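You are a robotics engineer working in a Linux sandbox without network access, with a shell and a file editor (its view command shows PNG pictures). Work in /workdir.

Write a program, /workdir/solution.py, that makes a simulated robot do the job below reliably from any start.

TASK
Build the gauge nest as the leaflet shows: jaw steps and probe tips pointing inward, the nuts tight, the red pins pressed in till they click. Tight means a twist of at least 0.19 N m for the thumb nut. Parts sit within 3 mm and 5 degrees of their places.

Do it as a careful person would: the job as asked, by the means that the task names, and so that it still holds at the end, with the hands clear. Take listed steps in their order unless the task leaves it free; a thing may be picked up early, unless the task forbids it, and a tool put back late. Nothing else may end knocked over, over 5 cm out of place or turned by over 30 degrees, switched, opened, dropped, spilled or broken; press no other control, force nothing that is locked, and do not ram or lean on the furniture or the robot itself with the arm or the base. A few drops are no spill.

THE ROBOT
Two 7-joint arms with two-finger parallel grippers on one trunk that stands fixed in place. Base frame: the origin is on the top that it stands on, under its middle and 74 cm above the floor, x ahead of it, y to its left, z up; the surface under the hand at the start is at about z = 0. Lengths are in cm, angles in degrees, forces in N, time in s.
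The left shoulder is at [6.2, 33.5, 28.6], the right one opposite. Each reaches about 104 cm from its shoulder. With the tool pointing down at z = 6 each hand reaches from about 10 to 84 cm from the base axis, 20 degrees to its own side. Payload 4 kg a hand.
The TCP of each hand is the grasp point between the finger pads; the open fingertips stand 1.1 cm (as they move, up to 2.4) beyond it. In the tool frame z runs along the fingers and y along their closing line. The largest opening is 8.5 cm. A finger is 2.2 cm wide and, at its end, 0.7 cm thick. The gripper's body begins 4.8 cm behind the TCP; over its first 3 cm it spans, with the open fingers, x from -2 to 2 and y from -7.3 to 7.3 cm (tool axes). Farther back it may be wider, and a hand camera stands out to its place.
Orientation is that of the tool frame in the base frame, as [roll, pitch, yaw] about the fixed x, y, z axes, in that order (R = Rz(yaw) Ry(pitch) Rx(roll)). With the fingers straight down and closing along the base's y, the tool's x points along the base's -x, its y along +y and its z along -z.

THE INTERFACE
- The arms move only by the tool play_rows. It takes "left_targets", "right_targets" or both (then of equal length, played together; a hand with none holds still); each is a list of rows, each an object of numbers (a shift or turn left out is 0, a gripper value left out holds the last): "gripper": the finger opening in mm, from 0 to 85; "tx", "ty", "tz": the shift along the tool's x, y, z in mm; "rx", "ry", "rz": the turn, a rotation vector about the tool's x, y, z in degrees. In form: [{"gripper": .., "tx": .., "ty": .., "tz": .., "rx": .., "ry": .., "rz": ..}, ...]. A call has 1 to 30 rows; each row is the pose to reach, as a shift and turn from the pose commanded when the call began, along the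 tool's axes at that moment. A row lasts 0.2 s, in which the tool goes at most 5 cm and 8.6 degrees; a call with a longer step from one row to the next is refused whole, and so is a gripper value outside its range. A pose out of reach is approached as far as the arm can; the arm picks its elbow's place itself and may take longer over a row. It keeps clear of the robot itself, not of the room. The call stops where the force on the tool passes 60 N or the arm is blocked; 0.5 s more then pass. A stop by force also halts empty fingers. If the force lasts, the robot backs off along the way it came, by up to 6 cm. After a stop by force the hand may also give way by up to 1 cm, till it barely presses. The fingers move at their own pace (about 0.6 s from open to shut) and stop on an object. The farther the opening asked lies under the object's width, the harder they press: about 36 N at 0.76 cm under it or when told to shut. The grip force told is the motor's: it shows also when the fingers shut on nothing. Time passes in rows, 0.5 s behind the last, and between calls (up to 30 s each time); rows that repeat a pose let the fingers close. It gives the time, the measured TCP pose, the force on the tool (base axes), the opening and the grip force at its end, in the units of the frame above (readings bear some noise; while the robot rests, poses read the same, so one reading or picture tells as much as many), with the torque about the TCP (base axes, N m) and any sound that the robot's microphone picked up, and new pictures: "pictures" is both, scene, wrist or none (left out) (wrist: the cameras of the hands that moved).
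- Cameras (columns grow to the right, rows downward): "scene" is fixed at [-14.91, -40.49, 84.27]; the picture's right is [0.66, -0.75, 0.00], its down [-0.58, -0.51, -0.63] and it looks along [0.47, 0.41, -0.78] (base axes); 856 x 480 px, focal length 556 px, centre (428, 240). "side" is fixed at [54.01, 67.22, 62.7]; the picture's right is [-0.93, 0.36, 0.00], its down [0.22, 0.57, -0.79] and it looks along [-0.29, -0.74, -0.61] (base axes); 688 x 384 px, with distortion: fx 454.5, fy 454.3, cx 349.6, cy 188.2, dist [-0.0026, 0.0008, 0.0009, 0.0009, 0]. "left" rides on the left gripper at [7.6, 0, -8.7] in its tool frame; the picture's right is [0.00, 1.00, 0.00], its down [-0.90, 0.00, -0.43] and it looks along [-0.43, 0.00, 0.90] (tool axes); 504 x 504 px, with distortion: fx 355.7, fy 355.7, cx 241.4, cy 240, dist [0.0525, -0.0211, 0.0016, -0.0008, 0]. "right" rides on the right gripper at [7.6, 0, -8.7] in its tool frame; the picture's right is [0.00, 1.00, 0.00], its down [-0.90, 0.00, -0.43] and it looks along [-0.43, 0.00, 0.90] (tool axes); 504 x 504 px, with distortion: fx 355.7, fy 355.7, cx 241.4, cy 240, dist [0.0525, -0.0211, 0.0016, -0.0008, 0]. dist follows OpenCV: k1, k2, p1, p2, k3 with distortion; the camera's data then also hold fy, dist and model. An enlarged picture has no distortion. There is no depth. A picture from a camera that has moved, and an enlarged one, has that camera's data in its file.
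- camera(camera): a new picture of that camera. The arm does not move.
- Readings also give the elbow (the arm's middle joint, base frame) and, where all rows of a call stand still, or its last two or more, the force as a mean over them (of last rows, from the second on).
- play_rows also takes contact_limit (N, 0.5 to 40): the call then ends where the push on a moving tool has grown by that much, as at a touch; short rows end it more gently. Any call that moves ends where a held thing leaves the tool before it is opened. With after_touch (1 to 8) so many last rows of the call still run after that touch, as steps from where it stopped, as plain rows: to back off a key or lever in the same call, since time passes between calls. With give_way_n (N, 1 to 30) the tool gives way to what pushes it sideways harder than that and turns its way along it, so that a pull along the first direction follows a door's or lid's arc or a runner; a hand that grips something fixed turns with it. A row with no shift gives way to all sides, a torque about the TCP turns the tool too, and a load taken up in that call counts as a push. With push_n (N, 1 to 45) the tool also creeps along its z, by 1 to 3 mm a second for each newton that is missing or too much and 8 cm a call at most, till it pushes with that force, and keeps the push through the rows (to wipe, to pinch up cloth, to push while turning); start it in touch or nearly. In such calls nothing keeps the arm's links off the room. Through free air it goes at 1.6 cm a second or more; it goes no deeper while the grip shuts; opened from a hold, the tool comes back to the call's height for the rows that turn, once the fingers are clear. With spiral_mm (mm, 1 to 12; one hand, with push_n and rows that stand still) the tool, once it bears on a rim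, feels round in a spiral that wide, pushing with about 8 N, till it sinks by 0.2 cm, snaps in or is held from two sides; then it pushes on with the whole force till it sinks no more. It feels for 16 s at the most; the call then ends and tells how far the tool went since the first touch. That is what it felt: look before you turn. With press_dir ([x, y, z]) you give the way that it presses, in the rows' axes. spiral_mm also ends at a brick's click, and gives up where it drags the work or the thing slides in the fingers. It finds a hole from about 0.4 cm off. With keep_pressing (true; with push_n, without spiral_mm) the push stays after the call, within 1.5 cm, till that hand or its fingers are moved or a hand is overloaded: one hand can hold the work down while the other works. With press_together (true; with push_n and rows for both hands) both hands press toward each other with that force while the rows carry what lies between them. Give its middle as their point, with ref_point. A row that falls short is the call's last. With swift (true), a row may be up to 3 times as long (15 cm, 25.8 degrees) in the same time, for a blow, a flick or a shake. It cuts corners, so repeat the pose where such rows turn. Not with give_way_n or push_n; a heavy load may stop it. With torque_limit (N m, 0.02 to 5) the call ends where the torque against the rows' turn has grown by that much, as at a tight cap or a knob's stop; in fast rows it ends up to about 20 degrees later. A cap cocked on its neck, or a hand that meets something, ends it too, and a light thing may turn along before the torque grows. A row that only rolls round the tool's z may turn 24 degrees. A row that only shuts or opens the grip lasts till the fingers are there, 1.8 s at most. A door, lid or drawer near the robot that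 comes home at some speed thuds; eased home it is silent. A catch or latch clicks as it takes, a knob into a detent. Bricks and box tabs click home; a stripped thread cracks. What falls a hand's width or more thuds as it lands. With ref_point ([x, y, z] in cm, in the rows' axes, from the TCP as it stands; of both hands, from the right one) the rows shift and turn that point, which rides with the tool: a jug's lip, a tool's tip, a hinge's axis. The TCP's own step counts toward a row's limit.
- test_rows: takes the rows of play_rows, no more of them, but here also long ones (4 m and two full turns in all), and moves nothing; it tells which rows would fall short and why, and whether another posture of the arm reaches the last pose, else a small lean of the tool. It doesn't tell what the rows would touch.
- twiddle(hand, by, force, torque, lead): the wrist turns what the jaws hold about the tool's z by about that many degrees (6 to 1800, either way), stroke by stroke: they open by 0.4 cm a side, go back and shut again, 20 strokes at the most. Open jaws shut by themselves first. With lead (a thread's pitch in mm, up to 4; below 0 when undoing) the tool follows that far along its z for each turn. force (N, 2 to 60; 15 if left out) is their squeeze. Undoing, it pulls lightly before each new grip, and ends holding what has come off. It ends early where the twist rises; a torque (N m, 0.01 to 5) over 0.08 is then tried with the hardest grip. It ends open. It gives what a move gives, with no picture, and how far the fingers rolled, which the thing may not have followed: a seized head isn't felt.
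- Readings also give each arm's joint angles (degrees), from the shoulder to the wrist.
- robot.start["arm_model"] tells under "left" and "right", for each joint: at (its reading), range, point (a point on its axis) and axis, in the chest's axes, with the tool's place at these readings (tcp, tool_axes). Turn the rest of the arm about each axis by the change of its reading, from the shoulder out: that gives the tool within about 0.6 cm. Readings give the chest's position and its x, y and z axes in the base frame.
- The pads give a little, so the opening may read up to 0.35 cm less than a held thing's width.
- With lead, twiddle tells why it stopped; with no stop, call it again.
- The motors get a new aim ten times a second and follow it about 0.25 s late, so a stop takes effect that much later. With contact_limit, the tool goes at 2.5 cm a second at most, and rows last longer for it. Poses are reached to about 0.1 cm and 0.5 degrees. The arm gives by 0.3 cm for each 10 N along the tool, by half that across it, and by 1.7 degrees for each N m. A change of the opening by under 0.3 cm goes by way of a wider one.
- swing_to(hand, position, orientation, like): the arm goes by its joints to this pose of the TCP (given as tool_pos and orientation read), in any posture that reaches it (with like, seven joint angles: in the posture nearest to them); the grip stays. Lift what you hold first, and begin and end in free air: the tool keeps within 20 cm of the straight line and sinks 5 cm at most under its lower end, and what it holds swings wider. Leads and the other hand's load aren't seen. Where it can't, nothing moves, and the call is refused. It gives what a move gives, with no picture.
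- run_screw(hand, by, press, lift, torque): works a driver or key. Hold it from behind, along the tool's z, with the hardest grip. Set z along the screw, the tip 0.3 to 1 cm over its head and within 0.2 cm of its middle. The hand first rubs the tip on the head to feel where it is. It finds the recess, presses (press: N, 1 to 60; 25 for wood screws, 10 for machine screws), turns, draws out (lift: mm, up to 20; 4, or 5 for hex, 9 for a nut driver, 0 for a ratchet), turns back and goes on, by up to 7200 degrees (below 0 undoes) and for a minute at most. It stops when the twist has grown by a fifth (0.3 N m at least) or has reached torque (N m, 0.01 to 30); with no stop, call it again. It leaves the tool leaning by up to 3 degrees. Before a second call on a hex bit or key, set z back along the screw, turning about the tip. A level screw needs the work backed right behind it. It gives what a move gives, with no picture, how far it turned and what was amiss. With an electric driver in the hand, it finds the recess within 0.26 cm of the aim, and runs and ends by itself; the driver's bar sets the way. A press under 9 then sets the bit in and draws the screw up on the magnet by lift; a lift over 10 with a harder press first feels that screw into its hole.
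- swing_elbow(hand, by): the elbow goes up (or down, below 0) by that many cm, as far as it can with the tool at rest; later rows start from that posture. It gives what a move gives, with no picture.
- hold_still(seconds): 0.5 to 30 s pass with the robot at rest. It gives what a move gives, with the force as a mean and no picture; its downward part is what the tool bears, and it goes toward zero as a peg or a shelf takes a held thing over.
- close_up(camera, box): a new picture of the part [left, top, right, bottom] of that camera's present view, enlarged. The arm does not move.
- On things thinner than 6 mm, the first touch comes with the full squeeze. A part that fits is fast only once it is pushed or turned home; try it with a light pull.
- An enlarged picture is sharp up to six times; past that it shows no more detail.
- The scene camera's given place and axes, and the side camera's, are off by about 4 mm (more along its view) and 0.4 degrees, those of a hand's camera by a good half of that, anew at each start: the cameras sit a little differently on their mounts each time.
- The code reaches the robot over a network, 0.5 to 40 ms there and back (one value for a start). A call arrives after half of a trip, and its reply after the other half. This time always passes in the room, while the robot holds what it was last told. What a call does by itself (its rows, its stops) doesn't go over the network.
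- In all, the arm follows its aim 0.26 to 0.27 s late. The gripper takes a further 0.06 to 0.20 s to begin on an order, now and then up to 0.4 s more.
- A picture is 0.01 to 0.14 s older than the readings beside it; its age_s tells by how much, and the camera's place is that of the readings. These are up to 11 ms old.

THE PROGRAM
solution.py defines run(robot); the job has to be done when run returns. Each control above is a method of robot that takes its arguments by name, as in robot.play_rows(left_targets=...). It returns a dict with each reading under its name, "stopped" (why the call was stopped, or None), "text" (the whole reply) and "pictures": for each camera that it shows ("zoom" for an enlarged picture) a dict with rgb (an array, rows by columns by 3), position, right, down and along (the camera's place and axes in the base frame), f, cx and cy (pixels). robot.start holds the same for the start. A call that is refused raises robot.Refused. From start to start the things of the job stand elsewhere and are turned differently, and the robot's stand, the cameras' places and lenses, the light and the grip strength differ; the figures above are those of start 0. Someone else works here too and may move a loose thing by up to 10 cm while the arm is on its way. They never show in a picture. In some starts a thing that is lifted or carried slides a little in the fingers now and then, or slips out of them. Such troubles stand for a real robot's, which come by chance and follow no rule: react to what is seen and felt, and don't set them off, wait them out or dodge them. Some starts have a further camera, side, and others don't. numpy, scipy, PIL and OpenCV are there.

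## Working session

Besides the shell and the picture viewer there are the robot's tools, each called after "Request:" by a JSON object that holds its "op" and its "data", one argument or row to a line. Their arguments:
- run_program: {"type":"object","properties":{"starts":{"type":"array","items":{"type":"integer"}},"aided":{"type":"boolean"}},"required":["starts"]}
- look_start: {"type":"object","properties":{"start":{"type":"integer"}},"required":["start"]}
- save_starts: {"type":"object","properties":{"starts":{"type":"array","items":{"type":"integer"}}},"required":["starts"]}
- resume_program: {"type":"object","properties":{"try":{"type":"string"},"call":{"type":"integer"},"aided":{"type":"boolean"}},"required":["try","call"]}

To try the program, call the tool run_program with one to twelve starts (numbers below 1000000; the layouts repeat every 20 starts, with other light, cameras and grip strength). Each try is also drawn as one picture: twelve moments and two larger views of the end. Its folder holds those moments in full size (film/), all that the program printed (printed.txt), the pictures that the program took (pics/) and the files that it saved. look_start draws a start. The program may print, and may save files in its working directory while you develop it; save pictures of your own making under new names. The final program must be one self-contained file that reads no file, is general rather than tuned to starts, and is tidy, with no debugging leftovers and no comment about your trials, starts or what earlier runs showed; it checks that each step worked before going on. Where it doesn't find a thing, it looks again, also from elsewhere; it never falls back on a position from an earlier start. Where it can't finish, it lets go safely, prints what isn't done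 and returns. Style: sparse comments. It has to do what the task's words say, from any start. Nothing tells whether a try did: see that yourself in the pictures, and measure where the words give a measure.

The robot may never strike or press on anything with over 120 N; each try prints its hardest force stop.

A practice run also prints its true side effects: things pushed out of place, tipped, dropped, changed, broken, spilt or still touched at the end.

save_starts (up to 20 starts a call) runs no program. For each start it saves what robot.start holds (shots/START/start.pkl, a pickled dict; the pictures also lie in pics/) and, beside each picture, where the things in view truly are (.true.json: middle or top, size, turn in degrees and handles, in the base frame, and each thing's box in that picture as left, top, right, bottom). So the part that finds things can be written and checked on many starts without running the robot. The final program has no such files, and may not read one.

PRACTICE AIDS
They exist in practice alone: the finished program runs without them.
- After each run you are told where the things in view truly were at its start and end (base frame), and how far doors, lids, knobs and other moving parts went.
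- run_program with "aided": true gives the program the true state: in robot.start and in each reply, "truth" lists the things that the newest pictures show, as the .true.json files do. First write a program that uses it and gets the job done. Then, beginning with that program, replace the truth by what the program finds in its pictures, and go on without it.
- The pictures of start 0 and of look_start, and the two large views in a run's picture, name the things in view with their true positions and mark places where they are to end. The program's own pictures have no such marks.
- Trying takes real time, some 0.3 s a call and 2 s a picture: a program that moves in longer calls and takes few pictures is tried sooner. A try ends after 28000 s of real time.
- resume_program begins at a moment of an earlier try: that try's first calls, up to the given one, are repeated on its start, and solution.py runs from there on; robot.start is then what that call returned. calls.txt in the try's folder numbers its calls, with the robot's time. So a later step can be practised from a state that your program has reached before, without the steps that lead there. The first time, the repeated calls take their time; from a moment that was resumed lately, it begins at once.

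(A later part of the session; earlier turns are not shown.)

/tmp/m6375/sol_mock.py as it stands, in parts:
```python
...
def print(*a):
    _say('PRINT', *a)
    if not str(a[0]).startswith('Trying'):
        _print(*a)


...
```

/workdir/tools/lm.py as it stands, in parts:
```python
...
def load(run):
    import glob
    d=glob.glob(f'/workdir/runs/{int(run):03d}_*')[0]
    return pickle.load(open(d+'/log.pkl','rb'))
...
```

```bash
cd /workdir; cat src/c_vision.py; cat src/x_dev.py
```

```text
# ---------------------------------------------------------------- pictures

SECTORS = 12


def ramp(v, low, high):
    return np.clip((v - low) / (high - low), 0, 1)


def chroma(rgb):
    """Log red over green, log blue over green, log green."""
    r, g, b = np.log(cv2.GaussianBlur(rgb, (0, 0), 1.0) + 10).transpose(2, 0, 1)
    return np.stack([r - g, b - g, g])


def mat_colour(rgb):
    c = chroma(rgb)
    green = (c[0] < -0.12) & (c[1] < -0.03)
    return np.median(c[:, green], 1) if green.mean() > 0.1 else None


def tint_layers(rgb, mat):
    """How well each pixel suits each tint, from 0 to 255, judged against the colour of the mat."""
    u, v, level = chroma(rgb) - (mat + [0.26, 0.17, 0]).astype(np.float32)[:, None, None]
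    green, yellow = ramp(-2.7 * u - 1.76 * v, 0.35, 0.65), 0.55 * u - 0.84 * v
    red = ramp(u, 0.12, 0.3) * ramp(u + v, -0.05, 0.05)
    blue = ramp(v, 0.15, 0.3)
    cap = ramp(yellow, 0.05, 0.1) * ramp(-u, 0.06, 0.12) * (v > -0.45)
    gold = ramp(yellow, 0.12, 0.25) * (1 - cap) * (1 - red)
    plain = 1 - np.max([red, blue, cap, gold], 0)
    metal = plain * (1 - green)
    dark = metal * ramp(-level, 0.2, 0.6)
    gold = np.maximum(gold, 0.8 * ramp(rgb[..., :2].min(2), 215, 240))
    return np.uint8(255 * np.stack([plain * green, metal, metal, dark, red, gold, blue, cap, np.ones_like(red)], -1))


@functools.lru_cache(None)
def templates(kind):
    """How a thing looks from all sides, in cm as complex numbers: its edge points and normals, and tinted spots."""
    shape, found = SHAPES[kind], []
    heights = np.linspace(-0.993, 0.993, 150)[:150 if kind in PARTS else 30]
    sights = [polar(math.sqrt(1 - z * z), 137.5 * k, z) for k, z in enumerate(heights)]
    if kind in ROUND:
        sights = [rot(Y, a) @ Z for a in (range(42, 139, 12) if kind == 'probe' else range(0, 181, 12))]
    far = 22 if kind in PARTS else 36
    grid = np.stack(np.meshgrid(*[np.linspace(-1, 1, 51) * shape.reach] * 2, [far]), -1).reshape(-1, 3)
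    for sight in sights:
        R, eye = align(sight, Z), shape.bounds.mean(0) - far * sight
        P, side, _ = shape.seen(eye)
        edge, beside, spots = (far * (q[:, 0] + 1j * q[:, 1]) / q[:, 2]
                               for q in ((P - eye) @ R.T, (P + side - eye) @ R.T, grid))
        tint = np.array(shape.tints + [-1])[shape.cast(eye, unit(grid) @ R)[1]]
        groups = [np.flatnonzero(tint == t) for t in set(tint) - {-1}]
        i = spread(np.arange(len(P)), 48)
        j = np.hstack([spread(group, round(3 * len(group) ** 0.25)) for group in groups])
        found.append((R, edge[i], (beside - edge)[i], len(P) * shape.step, spots[j], tint[j]))
    return found


def spread(items, n):
    return items[(np.arange(0.5, n) * len(items) / n).astype(int)]


def sector(normal):
    return np.rint(np.angle(normal) * SECTORS / math.pi).astype(int) % SECTORS


class View:
    """One undistorted picture of a hand camera, and what is believed to be in it."""

    def __init__(self, picture, arm, body):
        # The camera's place is taken from the tool's reading, which is the steadier one.
        if arm.lens is None:
            u, _, v = np.linalg.svd(np.c_[picture['right'], picture['down'], picture['along']])
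            arm.lens = inv(arm.tool) @ pose(picture['position'], u @ v)
        self.given, self.arm, self.body = arm.tool @ arm.lens, arm, body
        self.f, self.centre = picture['f'], np.array([picture['cx'], picture['cy']]) - 0.4
        rgb = picture['rgb'].astype(np.float32)
        self.size, self.relief = len(rgb), cv2.GaussianBlur(np.sqrt(rgb + 4), (0, 0), 0.8)
        if arm.mat is None:
            arm.mat = mat_colour(rgb)
        self.like = tint_layers(rgb, np.array([-0.26, -0.17, 5.0]) if arm.mat is None else arm.mat)

    @property
    def camera(self):
        return self.given @ self.arm.mount

    @property
    def eye(self):
        return self.camera[:3, 3]

    def project(self, P):
        q = apply(inv(self.camera), P)
        return q[..., :2] / np.maximum(q[..., 2:], 1e-3) * self.f + self.centre

    def rays(self, uv):
        q = (np.asarray(uv, float) - self.centre) / self.f
        return unit(np.concatenate([q, np.ones_like(q[..., :1])], -1)) @ self.camera[:3, :3].T

    def at_height(self, uv, z):
        rays = self.rays(uv)
        return self.eye + rays * (z - self.eye[2]) / np.minimum(rays[..., 2:], -1e-3)

    def inside(self, uv, border=0):
        return ((uv >= border) & (uv <= self.size - 1 - border)).all(-1)

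    def read(self, layer, uv):
        """Values of a layer of any resolution at picture coordinates."""
        i = np.clip((uv + 0.5) * (len(layer) / self.size), 0, len(layer) - 1).astype(int)
        return layer[i[..., 1], i[..., 0]]

    def likeness(self, uv):
        return self.read(self.like, uv) / 255

    def grid(self):
        steps = np.arange(0.5, self.size, 2)
        return np.stack(np.meshgrid(steps, steps), -1)

    def render(self, things):
        """Half-size layers: the distance, tint and index of the nearest known thing."""
        shape = (self.size // 2,) * 2
        self.things = []
        self.depth = np.full(shape, 1e3, np.float32)
        self.tint, self.owner = np.full(shape, MAT, np.int8), np.full(shape, -1, np.int8)
        self.bundle = self.rays(self.grid()).reshape(-1, 3).astype(np.float32)
        for thing in self.body + things:
            self.draw(thing)

    def draw(self, thing):
        eye = apply(inv(thing.T), self.eye)
        to = thing.T[:3, 3] - self.eye
        near = np.flatnonzero(to @ to - (self.bundle @ to) ** 2 < thing.shape.reach ** 2)
        for i in np.array_split(near, 1 + len(near) // 8000):
            far, piece, _ = thing.shape.cast(eye, self.bundle[i] @ thing.T[:3, :3])
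            front = far < self.depth.flat[i]
            self.depth.flat[i[front]], self.owner.flat[i[front]] = far[front], len(self.things)
            self.tint.flat[i[front]] = np.array(thing.shape.tints)[piece[front]]
        self.things.append(thing)

    def hidden(self, P, thing, border=0):
        """Which points lie behind something other than the thing."""
        uv, far = self.project(P), np.linalg.norm(P - self.eye, axis=-1)
        own = self.things.index(thing) if thing in self.things else -2
        out = ~self.inside(uv, 4)
        for d in ((0, 0), (-1, -1), (-1, 1), (1, -1), (1, 1))[:5 if border else 1]:
            at = uv + np.multiply(d, border)
            out |= (self.read(self.depth, at) < far - 0.6) & (self.read(self.owner, at) != own)
        return out

    def edges(self, thing, T):
        """Visible edge points of a thing at pose T, their normals in the picture and the tints on both sides."""
        P, side, tint = thing.shape.seen(apply(inv(T), self.eye))
        W = apply(T, P)
        ok = ~self.hidden(W, thing, 3)
        return W[ok], unit(self.project(apply(T, P + side)[ok]) - self.project(W[ok])), tint[:, ok]

    def snap(self, uv, normals, tints, span):
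        """Offset along each normal to the likeliest edge within the span, its strength and its colour match."""
        s = np.arange(-span - 1, span + 1.01, 0.5)
        line = (uv[:, None] + normals[:, None] * s[:, None]).astype(np.float32)
        across = np.c_[-normals[:, 1], normals[:, 0]][:, None].astype(np.float32)
        profile = sum(cv2.remap(self.relief, line + k * across, None, cv2.INTER_LINEAR,
                                borderMode=cv2.BORDER_REPLICATE) for k in (-1.5, 0, 1.5)) / 3
        slope, s = np.linalg.norm(profile[:, 2:] - profile[:, :-2], axis=2), s[1:-1]
        peaks = slope[:, 1:-1] * ((slope[:, 1:-1] >= slope[:, 2:]) & (slope[:, 1:-1] >= slope[:, :-2]))
        match = 1
        for tint, other, way in ((tints[0], tints[1], 1), (tints[1], tints[0], -1)):
            x, y = np.rint(line[:, 2:-2] + 2.5 * way * normals[:, None]).clip(0, self.size - 1).astype(int).T
            like = self.like[y, x, np.where(tint < 0, other, tint)] / 255
            match = match * np.where(tint < 0, 1 - 0.7 * like, 0.15 + 0.85 * like).T
        i = np.arange(len(uv))
        k = (np.sqrt(peaks) * (0.1 + match) * np.exp(-0.5 * (s[1:-1] / span) ** 2)).argmax(1)
        a, b, c = slope[i, k], slope[i, k + 1], slope[i, k + 2]
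        return s[k + 1] + 0.25 * np.clip((a - c) / (a - 2 * b + c - 1e-9), -2, 2), peaks[i, k], match[i, k]

    def patch(self, thing, T, cell):
        """A grid of picture points over the thing at pose T, with its distance and tint at each."""
        uv = self.project(apply(T, np.vstack(thing.shape.hulls))).clip(-self.size, 2 * self.size)
        grid = np.stack(np.meshgrid(*(np.arange(a, b + cell, cell) for a, b in zip(uv.min(0), uv.max(0)))), -1)
        far, piece, _ = thing.shape.cast(apply(inv(T), self.eye), self.rays(grid).reshape(-1, 3) @ T[:3, :3])
        return grid, far.reshape(grid.shape[:2]), np.array(thing.shape.tints + [-1])[piece].reshape(grid.shape[:2])

    def pixels(self, length, P):
        return length * self.f / max(apply(inv(self.camera), P)[2], 5)

    def judge(self, thing, T):
        """How much of the thing at pose T is in sight, how well it matches, and the length of edge that it explains."""
        grid, far, tint = self.patch(thing, T, self.pixels(thing.shape.step, T[:3, 3]))
        uv, far, tint = grid[tint >= 0], far[tint >= 0], tint[tint >= 0]
        shown = ~self.hidden(self.eye + self.rays(uv) * far[:, None], thing)
        W, normals, tints = self.edges(thing, T)
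        if shown.sum() < 10 or len(W) < 10:
            return 0.0, 0.0, 0.0
        like, tint = self.likeness(uv[shown]), tint[shown]
        groups = [np.maximum(like[tint == t, t], 0.4 * (t == METAL)) for t in set(tint)]
        colour = np.average([g.mean() for g in groups], weights=[len(g) ** 0.3 for g in groups])
        near, uv = max(1.2, self.pixels(0.06, T[:3, 3])), self.project(W)
        offset, strength, _ = self.snap(uv, normals, tints, math.ceil(2 * near))
        support = ramp(strength, 0.1, 0.45) * np.exp(-0.5 * (offset / near) ** 2)
        spots = (uv + offset[:, None] * normals) / self.pixels(thing.shape.step, T[:3, 3])
        shared = np.maximum(1 - cKDTree(spots).query(spots, 6)[0], 0).sum(1)
        length = (support / shared - 0.4 * (1 - support)).sum() * thing.shape.step
        return shown.mean(), support.mean() * colour, length * colour

    def ridges(self):
        """Picture points on edges, with their normals and strengths."""
        slope = cv2.Sobel(self.relief, -1, 1, 0) / 8 + 1j * cv2.Sobel(self.relief, -1, 0, 1) / 8
        slope = np.sqrt((slope ** 2).sum(2))
        on = cv2.Canny(np.int16(100 * slope.real), np.int16(100 * slope.imag), 12, 25, L2gradient=True) > 0
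        return np.argwhere(on)[:, ::-1] * 1.0, unit(np.c_[slope[on].real, slope[on].imag]), ramp(abs(slope[on]), 0, 0.5)

    def bare(self, uv):
        """Which picture points should show nothing but the mat or the plate's face."""
        return self.read(ndimage.binary_erosion(self.tint <= DISC, iterations=2), uv)

    def match(self, kind, middle, count):
        """Poses of a thing near a point, in any attitude, that suit the edges and colours in the picture."""
        thing, distance = Thing(kind, np.eye(4)), norm(middle - self.eye)
        cell, facing = 0.06 + 0.022 * thing.size, align(Z, middle - self.eye)
        span, half = int(0.9 * thing.size / cell), int(2.3 * thing.size / cell)
        uv, normals, strength = self.ridges
        at, beside = (distance / cell * (q[:, 0] + 1j * q[:, 1]) / q[:, 2]
                      for q in (self.rays(uv) @ facing, self.rays(uv + normals) @ facing))
        ok = np.maximum(abs(at.real), abs(at.imag)) < half
        x, y = (np.rint(a[ok] + half).astype(int) for a in (at.real, at.imag))
        edges = np.zeros((SECTORS, 2 * half + 1, 2 * half + 1), np.float32)
        np.maximum.at(edges, (sector(beside - at)[ok], y, x), (strength * (0.6 + 0.4 * self.bare(uv)))[ok])
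        edges = np.maximum(edges, 0.75 * ndimage.maximum_filter1d(edges, 3, 0, mode='wrap'))
        edges = np.max([k * ndimage.maximum_filter(edges, (1, n, n)) for k, n in ((1, 1), (0.9, 3), (0.5, 5))], 0)
        grid = np.stack(np.meshgrid(*[np.arange(-half, half + 1) * cell] * 2, [distance]), -1)[:, :, 0]
        uv = self.project(self.eye + grid @ facing.T)
        layers = np.uint8(100 * np.concatenate([edges, self.likeness(uv).transpose(2, 0, 1)]))
        windows = np.lib.stride_tricks.sliding_window_view(layers, (2 * span + 1,) * 2, (1, 2))
        rolls = np.arange(0, 360, 15 if thing.size < 3 else 6)
        spin, ups, found = np.exp(1j * np.radians(rolls))[:, None], np.array([facing[2] @ rot(Z, a) for a in rolls]), []

        def mean(layer, points):
            x, y = (np.rint(a / cell + half - span).astype(int) for a in (points.real, points.imag))
            return windows[layer, y, x].sum(1, dtype=np.uint16) / (100.0 * points.shape[1])

        for R, edge, normal, length, spots, tints in templates(kind):
            slant = np.degrees(abs(np.arccos(np.clip(ups @ R[:, 2], -1, 1)) - math.acos(RESTS[kind][0][2])))
            score = mean(sector(normal * spin), edge * spin) * (0.2 + mean(SECTORS + tints, spots * spin))
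            score *= 1 + 0.25 * ramp(slant, 18, 9)[:, None, None]
            k, y, x = np.unravel_index(score.argmax(), score.shape)
            ray = unit([x - span, y - span, distance / cell])
            T = pose(self.eye + distance * facing @ ray, facing @ align(Z, ray) @ rot(Z, rolls[k]) @ R)
            found.append((score.max() * length ** 0.25, T @ pose(-thing.centre)))
        return [T for _, T in sorted(found, key=lambda f: -f[0])[:count]]


def fit(thing, T, views, sigma, spans, axes=np.eye(3), prior=None, arm=None):
    """The pose near T at which the thing's edges meet those in the views.

    sigma is the trust in the prior pose, as shifts (cm) and turns (degrees) about the given axes.
    spans are the search distances of the rounds, in cm. With an arm, its camera mount is fitted too.
    """
    prior = T if prior is None else prior
    scale = np.r_[1, 1, 1, [math.pi / 180] * 3]
    sigma = np.r_[np.multiply(sigma, scale), np.array([0.3, 0.3, 0.4, 0.5, 0.5, 0.5]) * scale * (1 if arm else 1e-5)]
    middle = thing.centre
    for span in spans:
        centre, rows = apply(T, middle), []
        for view in views:
            W, normals, tints = view.edges(thing, T)
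            if len(W) < 5:
                continue
            C = view.camera
            q = apply(inv(C), W)
            pixel = q[:, 2] / view.f
            reach = max(1.5, span / pixel.mean())
            offset, strength, match = view.snap(view.project(W), normals, tints, math.ceil(2 * reach) / 2)
            g = np.c_[normals, -np.sum(normals * q[:, :2], 1) / q[:, 2]]
            w = g @ C[:3, :3].T
            weight = ramp(strength, 0.1, 0.9) * (0.2 + match) / (0.04 + pixel) ** 2
            rows.append(np.c_[w @ axes, np.cross(W - centre, w) @ axes, -g, -np.cross(q, g),
                              offset * pixel, weight, reach * pixel])
        if not rows:
            break
        rows = np.vstack(rows)
        J, error, weight, reach = rows[:, :12], rows[:, 12], rows[:, 13], rows[:, 14]
        mount = arm.mount if arm else np.eye(4)
        drift = np.r_[(centre - apply(prior, middle)) @ axes, np.radians(rotvec(T[:3, :3] @ prior[:3, :3].T)) @ axes,
                      mount[:3, 3], np.radians(rotvec(mount[:3, :3]))]
        step = np.zeros(12)
        for tolerance in (1.0, 0.6, 0.4, 0.3, 0.3):
            w = weight / (1 + ((error - J @ step) / (tolerance * reach)) ** 2) ** 2
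            step = np.linalg.solve(J.T @ (J * w[:, None]) + np.diag(sigma ** -2), J.T @ (w * error) - drift / sigma ** 2)
        T = pose(centre) @ nudge(np.r_[axes @ step[:3], axes @ step[3:6]]) @ pose(-centre) @ T
        if arm:
            arm.mount = arm.mount @ nudge(step[6:])
    return T


# ================================================================ development only
import pickle, time, traceback
DEV = dict(skip_tighten=False, stop_after=None, overlay=True)
_log, _calls, _views = [], [], []
_state = dict(t=0.0, depth=0, cpu=time.process_time())


def _r(v, n=2):
    return str((np.round(np.asarray(v, float), n) + 0.0).tolist()).replace(' ', '')


def _say(*a):
    line = '%6.1f #%d ' % (_state['t'], len(_calls)) + '  ' * _state['depth'] + ' '.join(str(x) for x in a)
    _log.append(line)
    if _state.get('echo'):
        _print(line)


_print = print


def print(*a):
    _say('PRINT', *a)
    if not str(a[0]).startswith('Trying'):
        _print(*a)


def _desc(x):
    if isinstance(x, Thing):
        att = rest_of(x.kind, x.T)[0] if x.kind in RESTS else 0
        d = x.T[:3, 2 if x.kind in ROUND else 0]
        return f'{x.kind}{_r(x.middle)}' + (f'a{att}' if att else '') + (f'h{heading(d):.0f}e{90 - angle_between(d, Z):.0f}' if d[2] < .999 else '') + f's{x.score:.2f}'
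    if isinstance(x, Arm):
        return x.name
    if isinstance(x, Grasp):
        return f'G({x.arm.name} {_desc(x.tool)} w{x.width} o{x.opening:.1f})'
    if isinstance(x, Seat):
        return f'{x.kind}{x.index}'
    if isinstance(x, np.ndarray) and x.shape == (4, 4):
        return f'P{_r(x[:3, 3])}y{heading(x[:3, 1]):.0f}t{angle_between(x[:3, 2], -Z):.0f}'
    if isinstance(x, np.ndarray):
        return str(_r(x))
    if isinstance(x, (list, tuple)):
        return '[' + ' '.join(_desc(y) for y in x[:6]) + ']'
    if isinstance(x, View):
        return f'V{getattr(x, "n", "?")}'
    if isinstance(x, (float, np.floating)):
        return '%.2f' % x
    return str(x)


def _trace(cls, name, after=None, enter=True):
    if not hasattr(cls, name):
        return
    f = getattr(cls, name)

    def g(self, *a, **k):
        c = time.process_time()
        if enter:
            _say(name, *[_desc(x) for x in a])
        _state['depth'] += 1
        try:
            out = f(self, *a, **k)
        except Trouble as e:
            if not getattr(e, 'told', 0):
                e.told = 1
                _say('!! TROUBLE', e)
            raise
        finally:
            _state['depth'] -= 1
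        extra = after(self, out, *a) if after else ''
        if out is not None or extra or not enter:
            _say('<-', name, *([] if enter else [_desc(x) for x in a[:1]]), _desc(out), extra, 'cpu%.1f' % (time.process_time() - c))
        return out
    setattr(cls, name, g)


def _keep(c):
    _calls.append(None)
    if not _state.get('offline'):
        with open('calls.pkl', 'ab') as f:
            pickle.dump(c, f)


class _Spy:
    def __init__(self, robot):
        self.robot, self.start, self.Refused = robot, robot.start, robot.Refused
        self.first = {k: v for k, v in robot.start.items() if k != 'pictures'}

    def __getattr__(self, name):
        def call(**k):
            try:
                r = getattr(self.robot, name)(**k)
            except self.Refused as e:
                _keep((name, k, str(e)))
                _say('REFUSED', name, e)
                raise
            _keep((name, k, r))
            _state['t'] = r.get('t', _state['t'])
            if name != 'close_up':
                h = k.get('hand') or ('left' if 'left_targets' in k else 'right')
                opts = {a: b for a, b in k.items() if a in ('contact_limit', 'push_n', 'spiral_mm', 'by', 'torque')}
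                rows = k.get(h + '_targets')
                notes = [l for l in r['text'].split('\n') if not l.startswith(('t:', 'left_', 'right_', 'chest', 'picture', 'left joints', 'right joints'))]
                _say('.', name, h, len(rows) if rows else '', opts or '', _r(r[h + '_tool_pos']), 'F', _r(r[h + '_wrist_force'], 1),
                     'w', r[h + '_gripper_width'], ' | '.join(notes)[:400])
            return r
        return call


_look = Cell.look


def _look2(self, arm, *a, **k):
    v = _look(self, arm, *a, **k)
    v.n = len(_calls)
    _say('look', arm.name, 'V%d' % v.n, 'f%.0f' % v.f)
    return v


Cell.look = _look2
_things = lambda sc: '; '.join(_desc(t) for t in sc.things if t.seat is None)
for _n in ('go', 'visit', 'search', 'move', 'pick', 'deliver', 'set_down', 'insert', 'release', 'tighten', 'confirm',
           'withdraw', 'press', 'free', 'slide', 'verify', 'comb'):
    _trace(Cell, _n)
_trace(Cell, 'survey', lambda c, o: _things(c.scene))
_trace(Cell, 'calibrate', lambda c, o, arm, *a: f'mount {_r(arm.mount[:3, 3])} {_r(rotvec(arm.mount[:3, :3]))} nest {_desc(arm.nest)} {heading(arm.nest[:3, 0]):.2f}')
_trace(Cell, 'measure_hold', lambda c, o, arm: f'hold {_r(arm.hold[:3, 3], 3)} z{_r(arm.hold[:3, 2], 3)} x{_r(arm.hold[:3, 0], 3)} s{arm.held.score:.2f}', False)
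_trace(Planner, 'grasp', None, False)
_trace(Scene, 'examine', None, False)
_trace(Planner, 'shove', None, False)
_trace(Scene, 'height_in_seat', None, False)
_trace(Scene, 'add', None, False)
_trace(Scene, 'forget', None, False)
if DEV['skip_tighten']:
    Cell.tighten = lambda self, arm, nut: arm
_run = run


def run(robot):
    spy = _Spy(robot)
    pickle.dump(spy.first, open('calls.pkl', 'wb'))
    try:
        _run(spy)
    except Exception:
        if not _state.get('offline'):
            print(traceback.format_exc()[-1500:])
            _say(traceback.format_exc())
        else:
            raise
    finally:
        if not _state.get('offline'):
            _print('troubles:', dict(collections.Counter(l.split('TROUBLE ')[1][:40] for l in _log if 'TROUBLE' in l)))
            import resource
            _say('cpu total %.0f mem %d' % (time.process_time() - _state['cpu'], resource.getrusage(0).ru_maxrss // 1024))
            open('log.txt', 'w').write('\n'.join(_log) + '\n')
```

```bash
cd /workdir; ls -la runs/018_start40 runs/017_start57; cat runs/018_start40/printed.txt | head -30; cat runs/018_start40/calls.txt | head -30; cat tools/dev.py; head -20 src/x0.py
```

```text
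runs/017_start57:
total 108780
drwxr-xr-x  4 agent agent      4096 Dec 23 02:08 .
drwxr-xr-x 66 agent agent      4096 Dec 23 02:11 ..
-rw-r--r--  1 agent agent 109929590 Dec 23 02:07 calls.pkl
-rw-r--r--  1 agent agent     11995 Jan  1  1970 calls.txt
drwxr-xr-x  2 agent agent      4096 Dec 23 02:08 film
-rw-r--r--  1 agent agent   1229756 Jan  1  1970 film.png
-rw-r--r--  1 agent agent     77106 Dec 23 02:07 log.txt
drwxr-xr-x  2 agent agent     12288 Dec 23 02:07 pics
-rw-r--r--  1 agent agent       125 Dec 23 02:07 printed.txt
-rw-r--r--  1 agent agent    101592 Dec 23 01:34 solution.py

runs/018_start40:
total 12
drwxr-xr-x  3 agent agent 4096 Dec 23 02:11 .
drwxr-xr-x 66 agent agent 4096 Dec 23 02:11 ..
drwxr-xr-x  2 agent agent 4096 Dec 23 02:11 pics
import sys,glob,pickle,time,types
sys.path[:0]=['/workdir/tools']
from lm import sheet,load
from truth import truth
def build(upto='z'):
    return ''.join(open(f).read() for f in sorted(glob.glob('/workdir/src/[a-w]_*.py')) if f.split('/')[-1][0]<=upto)
def module(upto='z'):
    import os; d=f'/tmp/m{os.getpid()}'; os.makedirs(d,exist_ok=True); open(d+'/sol_dev.py','w').write(build(upto))
    sys.path.insert(0,d); import sol_dev; return sol_dev
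def overlay(S,view,things,gamma=.7,k=1):
    import numpy as np, cv2
    im=(255*(view.rgb/255.)**gamma).astype(np.uint8).copy()
    if k!=1: im=cv2.resize(im,None,fx=k,fy=k,interpolation=cv2.INTER_CUBIC)
    for t in things:
        W,n,_=view.edges(t,t.T)
        for u in (view.project(W)+.5)*k-.5: im[int(round(u[1])),int(round(u[0]))]=(255,0,255)
    return im
def compare(S,things,s):
    import numpy as np
    out=[];left=[t for t in things if t.kind not in('plate',)]
    for t in truth(s):
        k=t['name'].split()[-1]; c=np.array(t['centre'])
        mid=lambda o:(S.apply(o.T,[0,9.65,13.3]) if k=='leaflet' else S.apply(o.T,S.apply(S.inv(o.T),o.middle)))
        m=sorted([o for o in left if o.kind==k],key=lambda o:S.norm(mid(o)-c))
        if not m or S.norm(mid(m[0])-c)>2.5: out.append(f'MISS {k}{c.tolist()}'); continue
        o=m[0]; left.remove(o); e=mid(o)-c; note=''
        if k=='jaw' and (abs(S.wrap(S.heading(o.T[:3,0])-t['yaw']-180))>4 or o.T[2,2]<.99): note=f' yaw{S.wrap(S.heading(o.T[:3,0])-t["yaw"]-180):.0f} up{o.T[2,2]:.2f}'
        if k=='probe' and abs(S.wrap(S.heading(o.T[:3,2])-t['yaw']-180))>5: note=f' yaw{S.wrap(S.heading(o.T[:3,2])-t["yaw"]-180):.0f}'
        if k in('pin','nut','cone') and abs(S.angle_between(o.T[:3,2],S.Z)-t['tilt'])>5: note=f' tilt{S.angle_between(o.T[:3,2],S.Z):.0f}/{t["tilt"]}'
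        if S.norm(e)>(1.5 if k=='leaflet' else .45) or note: out.append(f'{k}{c.tolist()} e{np.round(e,1).tolist()}{note} s{o.score:.2f} n{len(o.views)}')
    out+=[f'EXTRA {o.kind}{np.round(o.middle,1).tolist()} s{o.score:.2f}' for o in left]
    return out
import math, pickle, os, time
import numpy as np
from scipy.spatial.transform import Rotation as Rot

def rpy(o): return Rot.from_euler('xyz', o, degrees=True).as_matrix()
def Rz(a): return Rot.from_euler('z', a, degrees=True).as_matrix()
def Ry(a): return Rot.from_euler('y', a, degrees=True).as_matrix()
def Rx(a): return Rot.from_euler('x', a, degrees=True).as_matrix()
DOWN = np.diag([-1., 1., -1.])
LOG = []
class X:
    def __init__(s, robot):
        s.robot = robot; s.r = robot.start
    def pose(s, h):
        return np.array(s.r[h + '_tool_pos']), rpy(s.r[h + '_orientation'])
    def rows(s, h, p, R, step=4.0, turn=8.0, via=0):
        p0, R0 = s.pose(h)
        d = R0.T @ (np.array(p) - p0) * 10
        rv = Rot.from_matrix(R0.T @ R).as_rotvec(degrees=True)
        n = max(1, math.ceil(np.linalg.norm(d) / 10 / step), math.ceil(np.linalg.norm(rv) / turn))cat: runs/018_start40/printed.txt: No such file or directory
cat: runs/018_start40/calls.txt: No such file or directory
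```

View /workdir/runs/017_start57/film.png

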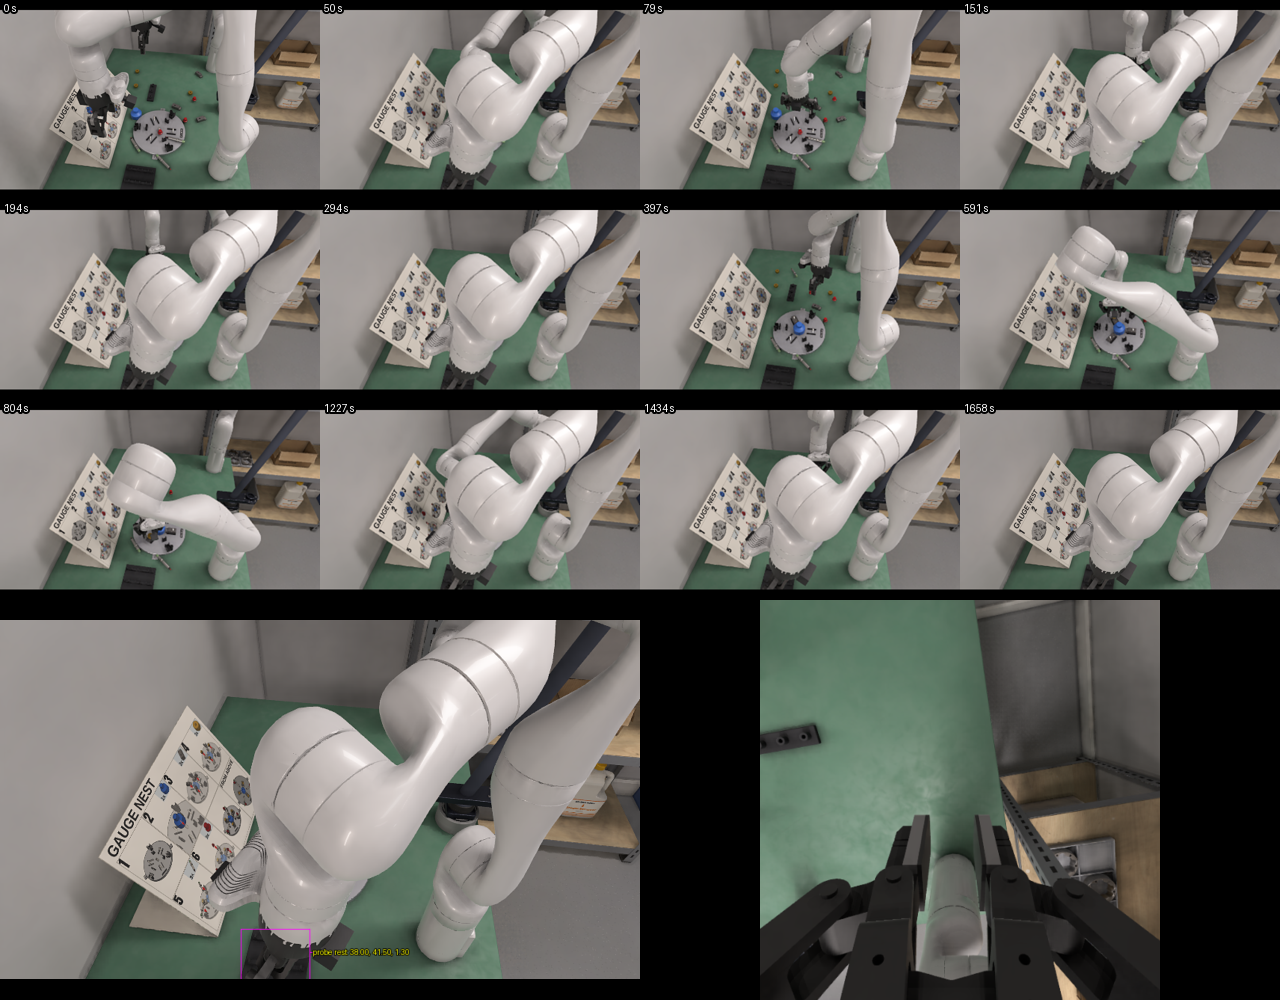

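```bash
cd /workdir; ls runs/017_start57/pics | tail -6; tail -32 runs/017_start57/log.txt | cut -c1-200
```

```text
598_zoom.json
598_zoom.png
600_zoom.json
600_zoom.png
602_zoom.json
602_zoom.png
1646.0 #546     . play_rows left 1  [35.75,18.08,15.12] F [0.1,0.1,1.0] w 8.5 
1646.0 #546   <- visit left  cpu0.1
1646.0 #547   look left V547 f464
1646.0 #547   <- height_in_seat cone[33.0,18.02,3.82]s0.74 -0.11  cpu0.0
1646.0 #547   <- height_in_seat nut[36.21,12.47,3.88]s0.83 -0.01  cpu0.0
1646.0 #547   <- height_in_seat nut[36.2,23.57,3.88]s0.83 -0.04  cpu0.0
1646.0 #547   <- height_in_seat nut[26.59,18.0,3.88]s0.71 0.03  cpu0.0
1646.0 #547   <- height_in_seat probe[28.73,10.59,3.5]h60e0s0.74 -0.02  cpu0.0
1646.0 #547   <- height_in_seat probe[41.57,18.05,3.5]h-180e-0s0.73 0.02  cpu0.0
1646.0 #547   <- height_in_seat probe[28.69,25.43,3.5]h-60e0s0.73 -0.00  cpu0.0
1646.0 #547   <- height_in_seat pin[28.57,7.8,4.3]s0.00 None  cpu0.0
1646.0 #547   visit [28.57,7.8,4.3] 20
1646.0 #547     go left P[29.55,7.48,13.65]y-108t0
1648.2 #548       . swing_to left   [29.54,7.41,13.65] F [0.1,0.3,1.3] w 8.5 
1648.2 #548   <- visit left  cpu0.0
1648.2 #548   confirm left pin[28.57,7.8,4.3]s0.00
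1648.2 #549     look left V549 f1795
1648.2 #549     <- height_in_seat pin[28.57,7.8,4.3]s0.86 0.03  cpu0.1
1648.2 #549   <- height_in_seat pin[44.06,19.31,4.3]s0.90 0.26  cpu0.1
1648.2 #549   visit [44.06,19.31,4.3] 20
1648.2 #549     go left P[43.13,19.14,13.66]y-80t12
1650.4 #550       . swing_to left   [43.15,19.15,13.64] F [-0.2,-0.4,-0.2] w 8.5 
1650.4 #550   <- visit left  cpu0.0
1650.4 #550   confirm left pin[44.06,19.31,4.3]s0.90
1650.4 #551     look left V551 f1795
1650.4 #551     <- height_in_seat pin[44.06,19.31,4.3]s0.90 -0.04  cpu0.1
1650.4 #551   <- height_in_seat pin[26.38,26.98,4.3]s0.73 0.01  cpu0.1
1650.4 #551 withdraw
1650.4 #551   go left P[32.0,53.0,34.0]y-112t10
1657.6 #552     . swing_to left   [31.98,53.01,34.02] F [-0.1,-0.7,0.2] w 8.5 
1657.6 #552 PRINT The gauge nest is built.
1657.6 #552 cpu total 304 mem 293
```

```bash
cd /workdir; head -40 runs/017_start40/log.txt | cut -c1-260; python - <<'E'
import pickle,numpy as np
S=pickle.load(open('tools/starts.pkl','rb'))
for n,s in S:
    print(n, np.round(s['left_joint angles']).astype(int).tolist(), np.round(s['left_elbow']).astype(int).tolist(), np.round(s['left_tool_pos']).astype(int).tolist(), '|', np.round(s['right_joint angles']).astype(int).tolist(), np.round(s['right_elbow']).astype(int).tolist(), np.round(s['right_tool_pos']).astype(int).tolist())
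E
```

```text
   0.0 #0 survey
   0.8 #1   . play_rows right 1  [37.39,-26.74,34.74] F [-0.8,0.4,0.5] w 8.52 
   1.5 #2   . play_rows left 1  [41.99,11.42,30.89] F [0.2,-0.6,-0.8] w 8.52 
   1.5 #2   go right P[34.0,-38.0,46.0]y-100t10
   5.1 #3     . swing_to right   [35.93,-30.02,39.88] F [0.1,2.0,-1.4] w 8.52 the right upper arm leant on something, up to 82 N | hardest press of base, trunk or arm so far: 79 N | stops so far: 1 | stopped (right hand): the arm was blocked (upper arm on some
   5.1 #3     !! TROUBLE the right arm did not get through
   5.1 #3   go left P[32.0,53.0,34.0]y-112t10
   9.4 #4     . swing_to left   [32.01,53.03,33.96] F [0.6,0.1,0.4] w 8.52 the right forearm leant on something, up to 49 N | hardest press of base, trunk or arm so far: 79 N | stops so far: 1
   9.4 #4   go left P[36.0,42.0,30.0]y-73t10
   9.4 #4     go right P[34.0,-38.0,46.0]y-100t10
  10.6 #5       . swing_to right   [35.76,-29.87,40.18] F [-0.8,-0.7,0.3] w 8.52 the right forearm leant on something, up to 54 N | hardest press of base, trunk or arm so far: 79 N | stops so far: 2 | stopped (right hand): the arm was blocked; the commanded po
  10.6 #5       !! TROUBLE the right arm did not get through
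  10.6 #5   go left P[34.0,12.0,30.0]y173t10
  10.6 #5     go right P[34.0,-38.0,46.0]y-100t10
  12.6 #6       . swing_to right   [35.32,-29.9,41.0] F [-0.7,-0.4,0.7] w 8.52 the right upper arm leant on something, up to 61 N | hardest press of base, trunk or arm so far: 79 N | stops so far: 3 | stopped (right hand): the arm was blocked (upper arm on som
  12.6 #6       !! TROUBLE the right arm did not get through
  12.6 #6   go left P[22.0,4.0,28.0]y-151t5
  12.6 #6     go right P[34.0,-38.0,46.0]y-100t10
  13.3 #7       . swing_to right   [35.25,-29.82,40.94] F [0.4,-0.8,-0.3] w 8.52 the right forearm leant on something, up to 61 N | hardest press of base, trunk or arm so far: 79 N | stops so far: 4 | stopped (right hand): the arm was blocked (forearm on somet
  13.3 #7       !! TROUBLE the right arm did not get through
  13.3 #7   go right P[40.0,-16.0,32.0]y-63t15
  15.4 #8     . swing_to right   [34.95,-27.92,41.62] F [0.1,-0.2,0.5] w 8.52 the right upper arm leant on something, up to 59 N | hardest press of base, trunk or arm so far: 79 N | stops so far: 5 | stopped (right hand): the arm was blocked (upper arm on some
  15.4 #8     !! TROUBLE the right arm did not get through
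  15.4 #8   go right P[24.0,-8.0,28.0]y-36t8
  16.2 #9     . swing_to right   [34.94,-27.72,41.62] F [1.0,0.8,0.1] w 8.52 the right forearm leant on something, up to 53 N | hardest press of base, trunk or arm so far: 79 N | stops so far: 6 | stopped (right hand): the arm was blocked; the commanded pose i
  16.2 #9     !! TROUBLE the right arm did not get through
  16.2 #9   go right P[34.0,-34.0,30.0]y-72t0
  18.5 #10     . swing_to right   [34.19,-26.98,41.8] F [-0.7,0.2,0.4] w 8.52 the right upper arm leant on something, up to 64 N | hardest press of base, trunk or arm so far: 79 N | stops so far: 7 | stopped (right hand): the arm was blocked (upper arm on some
  18.5 #10     !! TROUBLE the right arm did not get through
  18.5 #10   !! TROUBLE the base plate is not in sight
  18.5 #10 PRINT Trying again: the base plate is not in sight
  18.5 #10 survey
  19.2 #11   . play_rows right 1  [34.29,-27.09,41.83] F [-0.3,-0.1,1.0] w 8.52 the right forearm leant on something, up to 29 N | hardest press of base, trunk or arm so far: 79 N | stops so far: 7
  20.0 #12   . play_rows left 1  [32.03,53.02,33.97] F [0.3,-0.2,0.3] w 8.52 the right forearm leant on something, up to 9 N | hardest press of base, trunk or arm so far: 79 N | stops so far: 7
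  20.0 #12   go right P[34.0,-38.0,46.0]y-100t10
  22.2 #13     . swing_to right   [33.85,-26.98,42.44] F [0.0,-0.7,0.4] w 8.52 the right upper arm leant on something, up to 64 N | hardest press of base, trunk or arm so far: 79 N | stops so far: 8 | stopped (right hand): the arm was blocked (upper arm on som
  22.2 #13     !! TROUBLE the right arm did not get through
  22.2 #13   go left P[32.0,53.0,34.0]y-112t10
  23.4 #14     . swing_to left   [32.03,53.02,33.97] F [-0.5,0.5,-0.1] w 8.52 the right forearm leant on something, up to 35 N | hardest press of base, trunk or arm so far: 79 N | stops so far: 8
  23.4 #14   go left P[36.0,42.0,31.0]y-63t10
219 [1, 23, -37, 91, 14, 71, 139] [22, 33, 68] [44, 13, 27] | [-31, 35, -70, 90, 33, 78, 138] [26, -46, 63] [48, -25, 26]
3 [8, 24, -34, 81, 13, 80, 138] [22, 31, 67] [45, 10, 31] | [-32, 40, -69, 83, 37, 82, 143] [28, -48, 62] [52, -29, 27]
256 [-22, 20, -62, 85, 17, 86, 140] [18, 39, 68] [42, 18, 35] | [-7, 20, -44, 91, 14, 74, 141] [20, -36, 68] [43, -16, 29]
212 [-42, 34, -76, 94, 33, 79, 141] [23, 49, 64] [46, 29, 28] | [-1, 19, -39, 82, 12, 82, 142] [20, -34, 69] [44, -14, 33]
239 [2, 22, -38, 85, 14, 78, 139] [21, 33, 68] [44, 13, 31] | [-46, 32, -85, 86, 32, 90, 143] [21, -50, 65] [45, -30, 34]
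227 [-12, 26, -38, 89, 16, 71, 152] [24, 37, 67] [49, 23, 26] | [-9, 18, -44, 90, 13, 77, 144] [19, -36, 69] [43, -17, 31]
233 [-2, 18, -36, 91, 11, 74, 145] [19, 34, 69] [43, 16, 29] | [-29, 34, -67, 88, 31, 80, 139] [25, -45, 64] [49, -24, 28]
255 [4, 24, -37, 87, 14, 74, 138] [23, 32, 67] [45, 12, 28] | [118, -30, 72, 98, 28, 92, 133] [16, -50, 66] [37, -27, 36]
8 [-1, 21, -37, 93, 13, 70, 141] [21, 34, 68] [44, 15, 26] | [119, -32, 73, 103, 30, 88, 130] [17, -52, 65] [37, -27, 33]
225 [-56, 30, -100, 99, 29, 88, 132] [17, 50, 65] [37, 27, 33] | [5, 22, -35, 85, 13, 77, 139] [22, -32, 68] [44, -12, 30]
5 [-44, 17, -57, 94, 15, 77, 164] [14, 42, 69] [43, 33, 31] | [44, 17, 0, 79, 0, 84, 136] [15, -25, 69] [38, -3, 34]
17 [-40, 30, -71, 92, 29, 78, 145] [21, 47, 66] [46, 29, 28] | [12, 26, -30, 84, 13, 74, 137] [24, -30, 67] [45, -8, 27]
202 [33, 24, -4, 66, 2, 90, 144] [21, 24, 67] [46, 5, 36] | [39, 29, 80, 102, -30, 74, -132] [23, -21, 65] [44, -43, 25]
204 [-5, 15, -37, 86, 9, 82, 148] [16, 35, 69] [43, 17, 34] | [-37, 29, -74, 81, 28, 91, 145] [22, -46, 66] [47, -27, 35]
207 [-25, 30, -62, 81, 26, 85, 144] [24, 43, 65] [49, 23, 32] | [-6, 20, -44, 88, 14, 78, 141] [20, -35, 68] [43, -15, 31]
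213 [-5, 15, -36, 86, 9, 82, 148] [17, 34, 69] [43, 17, 34] | [-12, 17, -46, 89, 12, 79, 145] [17, -36, 69] [42, -18, 32]
217 [13, 28, 35, 84, -16, 74, -156] [26, 29, 66] [54, 41, 26] | [7, 22, -33, 83, 12, 78, 140] [21, -32, 68] [45, -11, 30]
253 [-4, 16, -37, 85, 9, 83, 147] [17, 34, 69] [43, 17, 34] | [-27, 30, -61, 86, 26, 80, 144] [24, -43, 65] [49, -24, 29]
9 [34, 26, -4, 62, 2, 91, 142] [22, 23, 66] [46, 3, 36] | [-41, 38, -84, 91, 38, 85, 135] [25, -50, 62] [47, -28, 29]
2 [36, 27, -4, 61, 2, 92, 141] [22, 22, 66] [46, 2, 36] | [1, 24, 39, 87, -16, 74, -140] [24, -34, 67] [47, -52, 27]
210 [10, 24, -30, 86, 12, 73, 138] [23, 31, 67] [45, 10, 27] | [38, 29, 66, 90, -27, 79, -149] [23, -21, 65] [50, -36, 28]
11 [-9, 32, -46, 82, 23, 75, 142] [28, 37, 64] [51, 18, 26] | [-41, 38, -83, 90, 38, 86, 136] [24, -50, 62] [47, -28, 29]
13 [6, 19, -31, 80, 10, 84, 144] [19, 32, 68] [44, 13, 35] | [-4, 20, -41, 86, 13, 79, 142] [20, -34, 69] [43, -15, 32]
6 [13, 25, -29, 82, 12, 77, 138] [23, 30, 67] [45, 9, 29] | [-26, 18, -62, 88, 16, 83, 143] [17, -39, 69] [42, -20, 34]
203 [-10, 21, -47, 93, 16, 73, 140] [20, 36, 68] [43, 17, 28] | [-35, 32, -75, 82, 30, 89, 142] [23, -46, 65] [47, -26, 34]
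211 [5, 22, -33, 89, 12, 73, 141] [22, 33, 68] [44, 13, 28] | [-46, 35, -86, 88, 34, 89, 140] [22, -51, 64] [45, -30, 32]
14 [34, 29, 62, 89, -26, 78, -149] [24, 22, 66] [50, 38, 27] | [-1, 20, -38, 88, 13, 76, 141] [20, -34, 68] [44, -14, 29]
237 [59, 21, 81, 89, -20, 87, -158] [15, 20, 68] [44, 32, 35] | [21, 27, -21, 83, 10, 72, 137] [24, -27, 66] [46, -6, 25]
19 [8, 17, -25, 87, 7, 78, 147] [18, 32, 69] [44, 15, 31] | [-38, 34, -79, 85, 33, 88, 140] [23, -48, 64] [47, -27, 32]
252 [-47, 38, -87, 93, 38, 86, 137] [23, 52, 62] [45, 30, 29] | [13, 25, -28, 83, 12, 75, 138] [23, -29, 67] [45, -9, 28]
201 [3, 22, -36, 88, 13, 74, 140] [22, 33, 68] [44, 13, 28] | [120, -41, 85, 106, 42, 81, 136] [21, -56, 61] [42, -34, 25]
205 [-58, 35, -96, 90, 35, 94, 143] [17, 54, 63] [42, 34, 35] | [19, 26, -23, 81, 10, 74, 137] [24, -27, 66] [46, -6, 27]
235 [22, 26, -19, 80, 8, 76, 139] [23, 27, 66] [46, 6, 28] | [-38, 34, -82, 80, 33, 94, 140] [23, -48, 64] [47, -27, 35]
220 [5, 23, -33, 89, 13, 72, 140] [22, 32, 67] [44, 12, 27] | [113, -32, 68, 103, 30, 90, 131] [16, -53, 64] [36, -29, 34]
200 [16, 24, -25, 80, 10, 78, 139] [23, 29, 67] [45, 8, 30] | [-35, 35, -73, 92, 34, 78, 138] [25, -47, 63] [48, -26, 26]
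218 [17, 36, -24, 61, 14, 86, 142] [29, 26, 63] [54, 6, 30] | [22, 26, 55, 89, -21, 76, -145] [24, -27, 66] [49, -44, 28]
234 [-46, 39, -92, 89, 39, 92, 135] [23, 53, 62] [45, 30, 32] | [9, 23, -33, 81, 12, 79, 138] [22, -31, 67] [45, -10, 31]
244 [-4, 18, -38, 92, 11, 74, 145] [18, 34, 69] [43, 17, 29] | [35, 30, 62, 87, -27, 79, -151] [24, -21, 65] [51, -36, 28]
215 [-2, 22, -44, 82, 15, 83, 139] [21, 34, 68] [44, 13, 33] | [-47, 38, -89, 92, 38, 87, 137] [22, -53, 62] [45, -31, 30]
236 [-16, 33, -54, 83, 27, 78, 141] [27, 40, 64] [50, 20, 27] | [-4, 20, -40, 92, 13, 73, 142] [20, -35, 68] [43, -16, 28]
208 [25, 12, -17, 86, 4, 83, 138] [14, 30, 70] [37, 9, 35] | [-34, 21, -73, 90, 20, 84, 140] [17, -42, 68] [41, -21, 34]
7 [-43, 34, -98, 92, 34, 92, 125] [22, 50, 64] [40, 23, 34] | [25, 12, -18, 85, 4, 83, 138] [14, -30, 70] [37, -8, 35]
0 [20, 23, -21, 69, 8, 89, 140] [21, 28, 68] [45, 7, 36] | [-46, 40, -89, 95, 41, 85, 134] [24, -53, 61] [45, -30, 28]
209 [20, 23, -20, 72, 8, 86, 141] [21, 28, 67] [45, 8, 34] | [114, -41, 77, 103, 39, 88, 138] [18, -57, 61] [41, -36, 30]
280 [8, 23, -31, 87, 12, 73, 139] [22, 32, 67] [45, 11, 28] | [-38, 18, -74, 89, 18, 86, 143] [15, -42, 69] [40, -22, 36]
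10 [6, 22, -29, 93, 11, 68, 142] [21, 32, 68] [44, 13, 25] | [25, 33, 55, 84, -27, 77, -148] [28, -24, 63] [54, -39, 25]
206 [24, 11, -17, 89, 3, 81, 139] [13, 30, 70] [36, 9, 34] | [-41, 29, -77, 81, 28, 92, 147] [20, -47, 66] [46, -29, 36]
18 [10, 37, -34, 67, 20, 82, 139] [31, 30, 63] [54, 9, 27] | [30, 25, 65, 88, -23, 82, -144] [22, -25, 67] [48, -42, 31]
15 [15, 35, -26, 61, 15, 87, 142] [29, 27, 63] [54, 8, 31] | [25, 32, 59, 82, -27, 81, -146] [27, -25, 64] [53, -41, 28]
259 [-3, 17, -37, 87, 10, 79, 145] [18, 34, 69] [43, 16, 32] | [-46, 35, -86, 89, 35, 89, 140] [22, -51, 63] [45, -30, 32]
216 [-17, 29, -51, 84, 23, 78, 145] [25, 40, 66] [50, 21, 28] | [-16, 19, -55, 84, 16, 85, 141] [18, -37, 68] [43, -17, 35]
232 [-42, 33, -71, 90, 32, 80, 148] [22, 49, 64] [48, 32, 28] | [2, 22, -37, 89, 14, 73, 140] [22, -33, 68] [44, -13, 28]
12 [-17, 27, -45, 89, 20, 72, 150] [24, 39, 66] [49, 24, 26] | [-2, 22, -38, 94, 14, 69, 141] [21, -35, 68] [43, -15, 26]
16 [-1, 13, -30, 85, 7, 83, 151] [15, 34, 70] [42, 18, 35] | [-7, 18, -45, 82, 13, 84, 143] [19, -35, 69] [43, -16, 35]
4 [-7, 17, -40, 92, 11, 75, 146] [18, 35, 69] [43, 17, 30] | [-32, 21, -73, 87, 20, 87, 139] [18, -42, 68] [41, -21, 36]
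214 [26, 34, 64, 85, -31, 80, -141] [28, 23, 63] [52, 42, 27] | [-2, 20, -41, 83, 13, 81, 141] [20, -34, 68] [44, -14, 33]
224 [-2, 17, -36, 88, 10, 78, 145] [18, 34, 69] [43, 16, 31] | [-31, 20, -65, 98, 19, 74, 142] [17, -40, 68] [41, -21, 29]
260 [19, 23, -22, 72, 9, 86, 140] [22, 28, 67] [45, 8, 34] | [118, -40, 78, 98, 39, 92, 137] [20, -56, 61] [42, -34, 32]
1 [6, 22, -30, 91, 11, 70, 142] [21, 32, 68] [44, 13, 26] | [30, 28, 63, 86, -25, 81, -145] [24, -23, 66] [50, -41, 29]
240 [25, 12, -18, 85, 4, 83, 137] [14, 29, 70] [37, 8, 35] | [-49, 36, -89, 90, 36, 89, 140] [21, -52, 63] [45, -31, 32]
```

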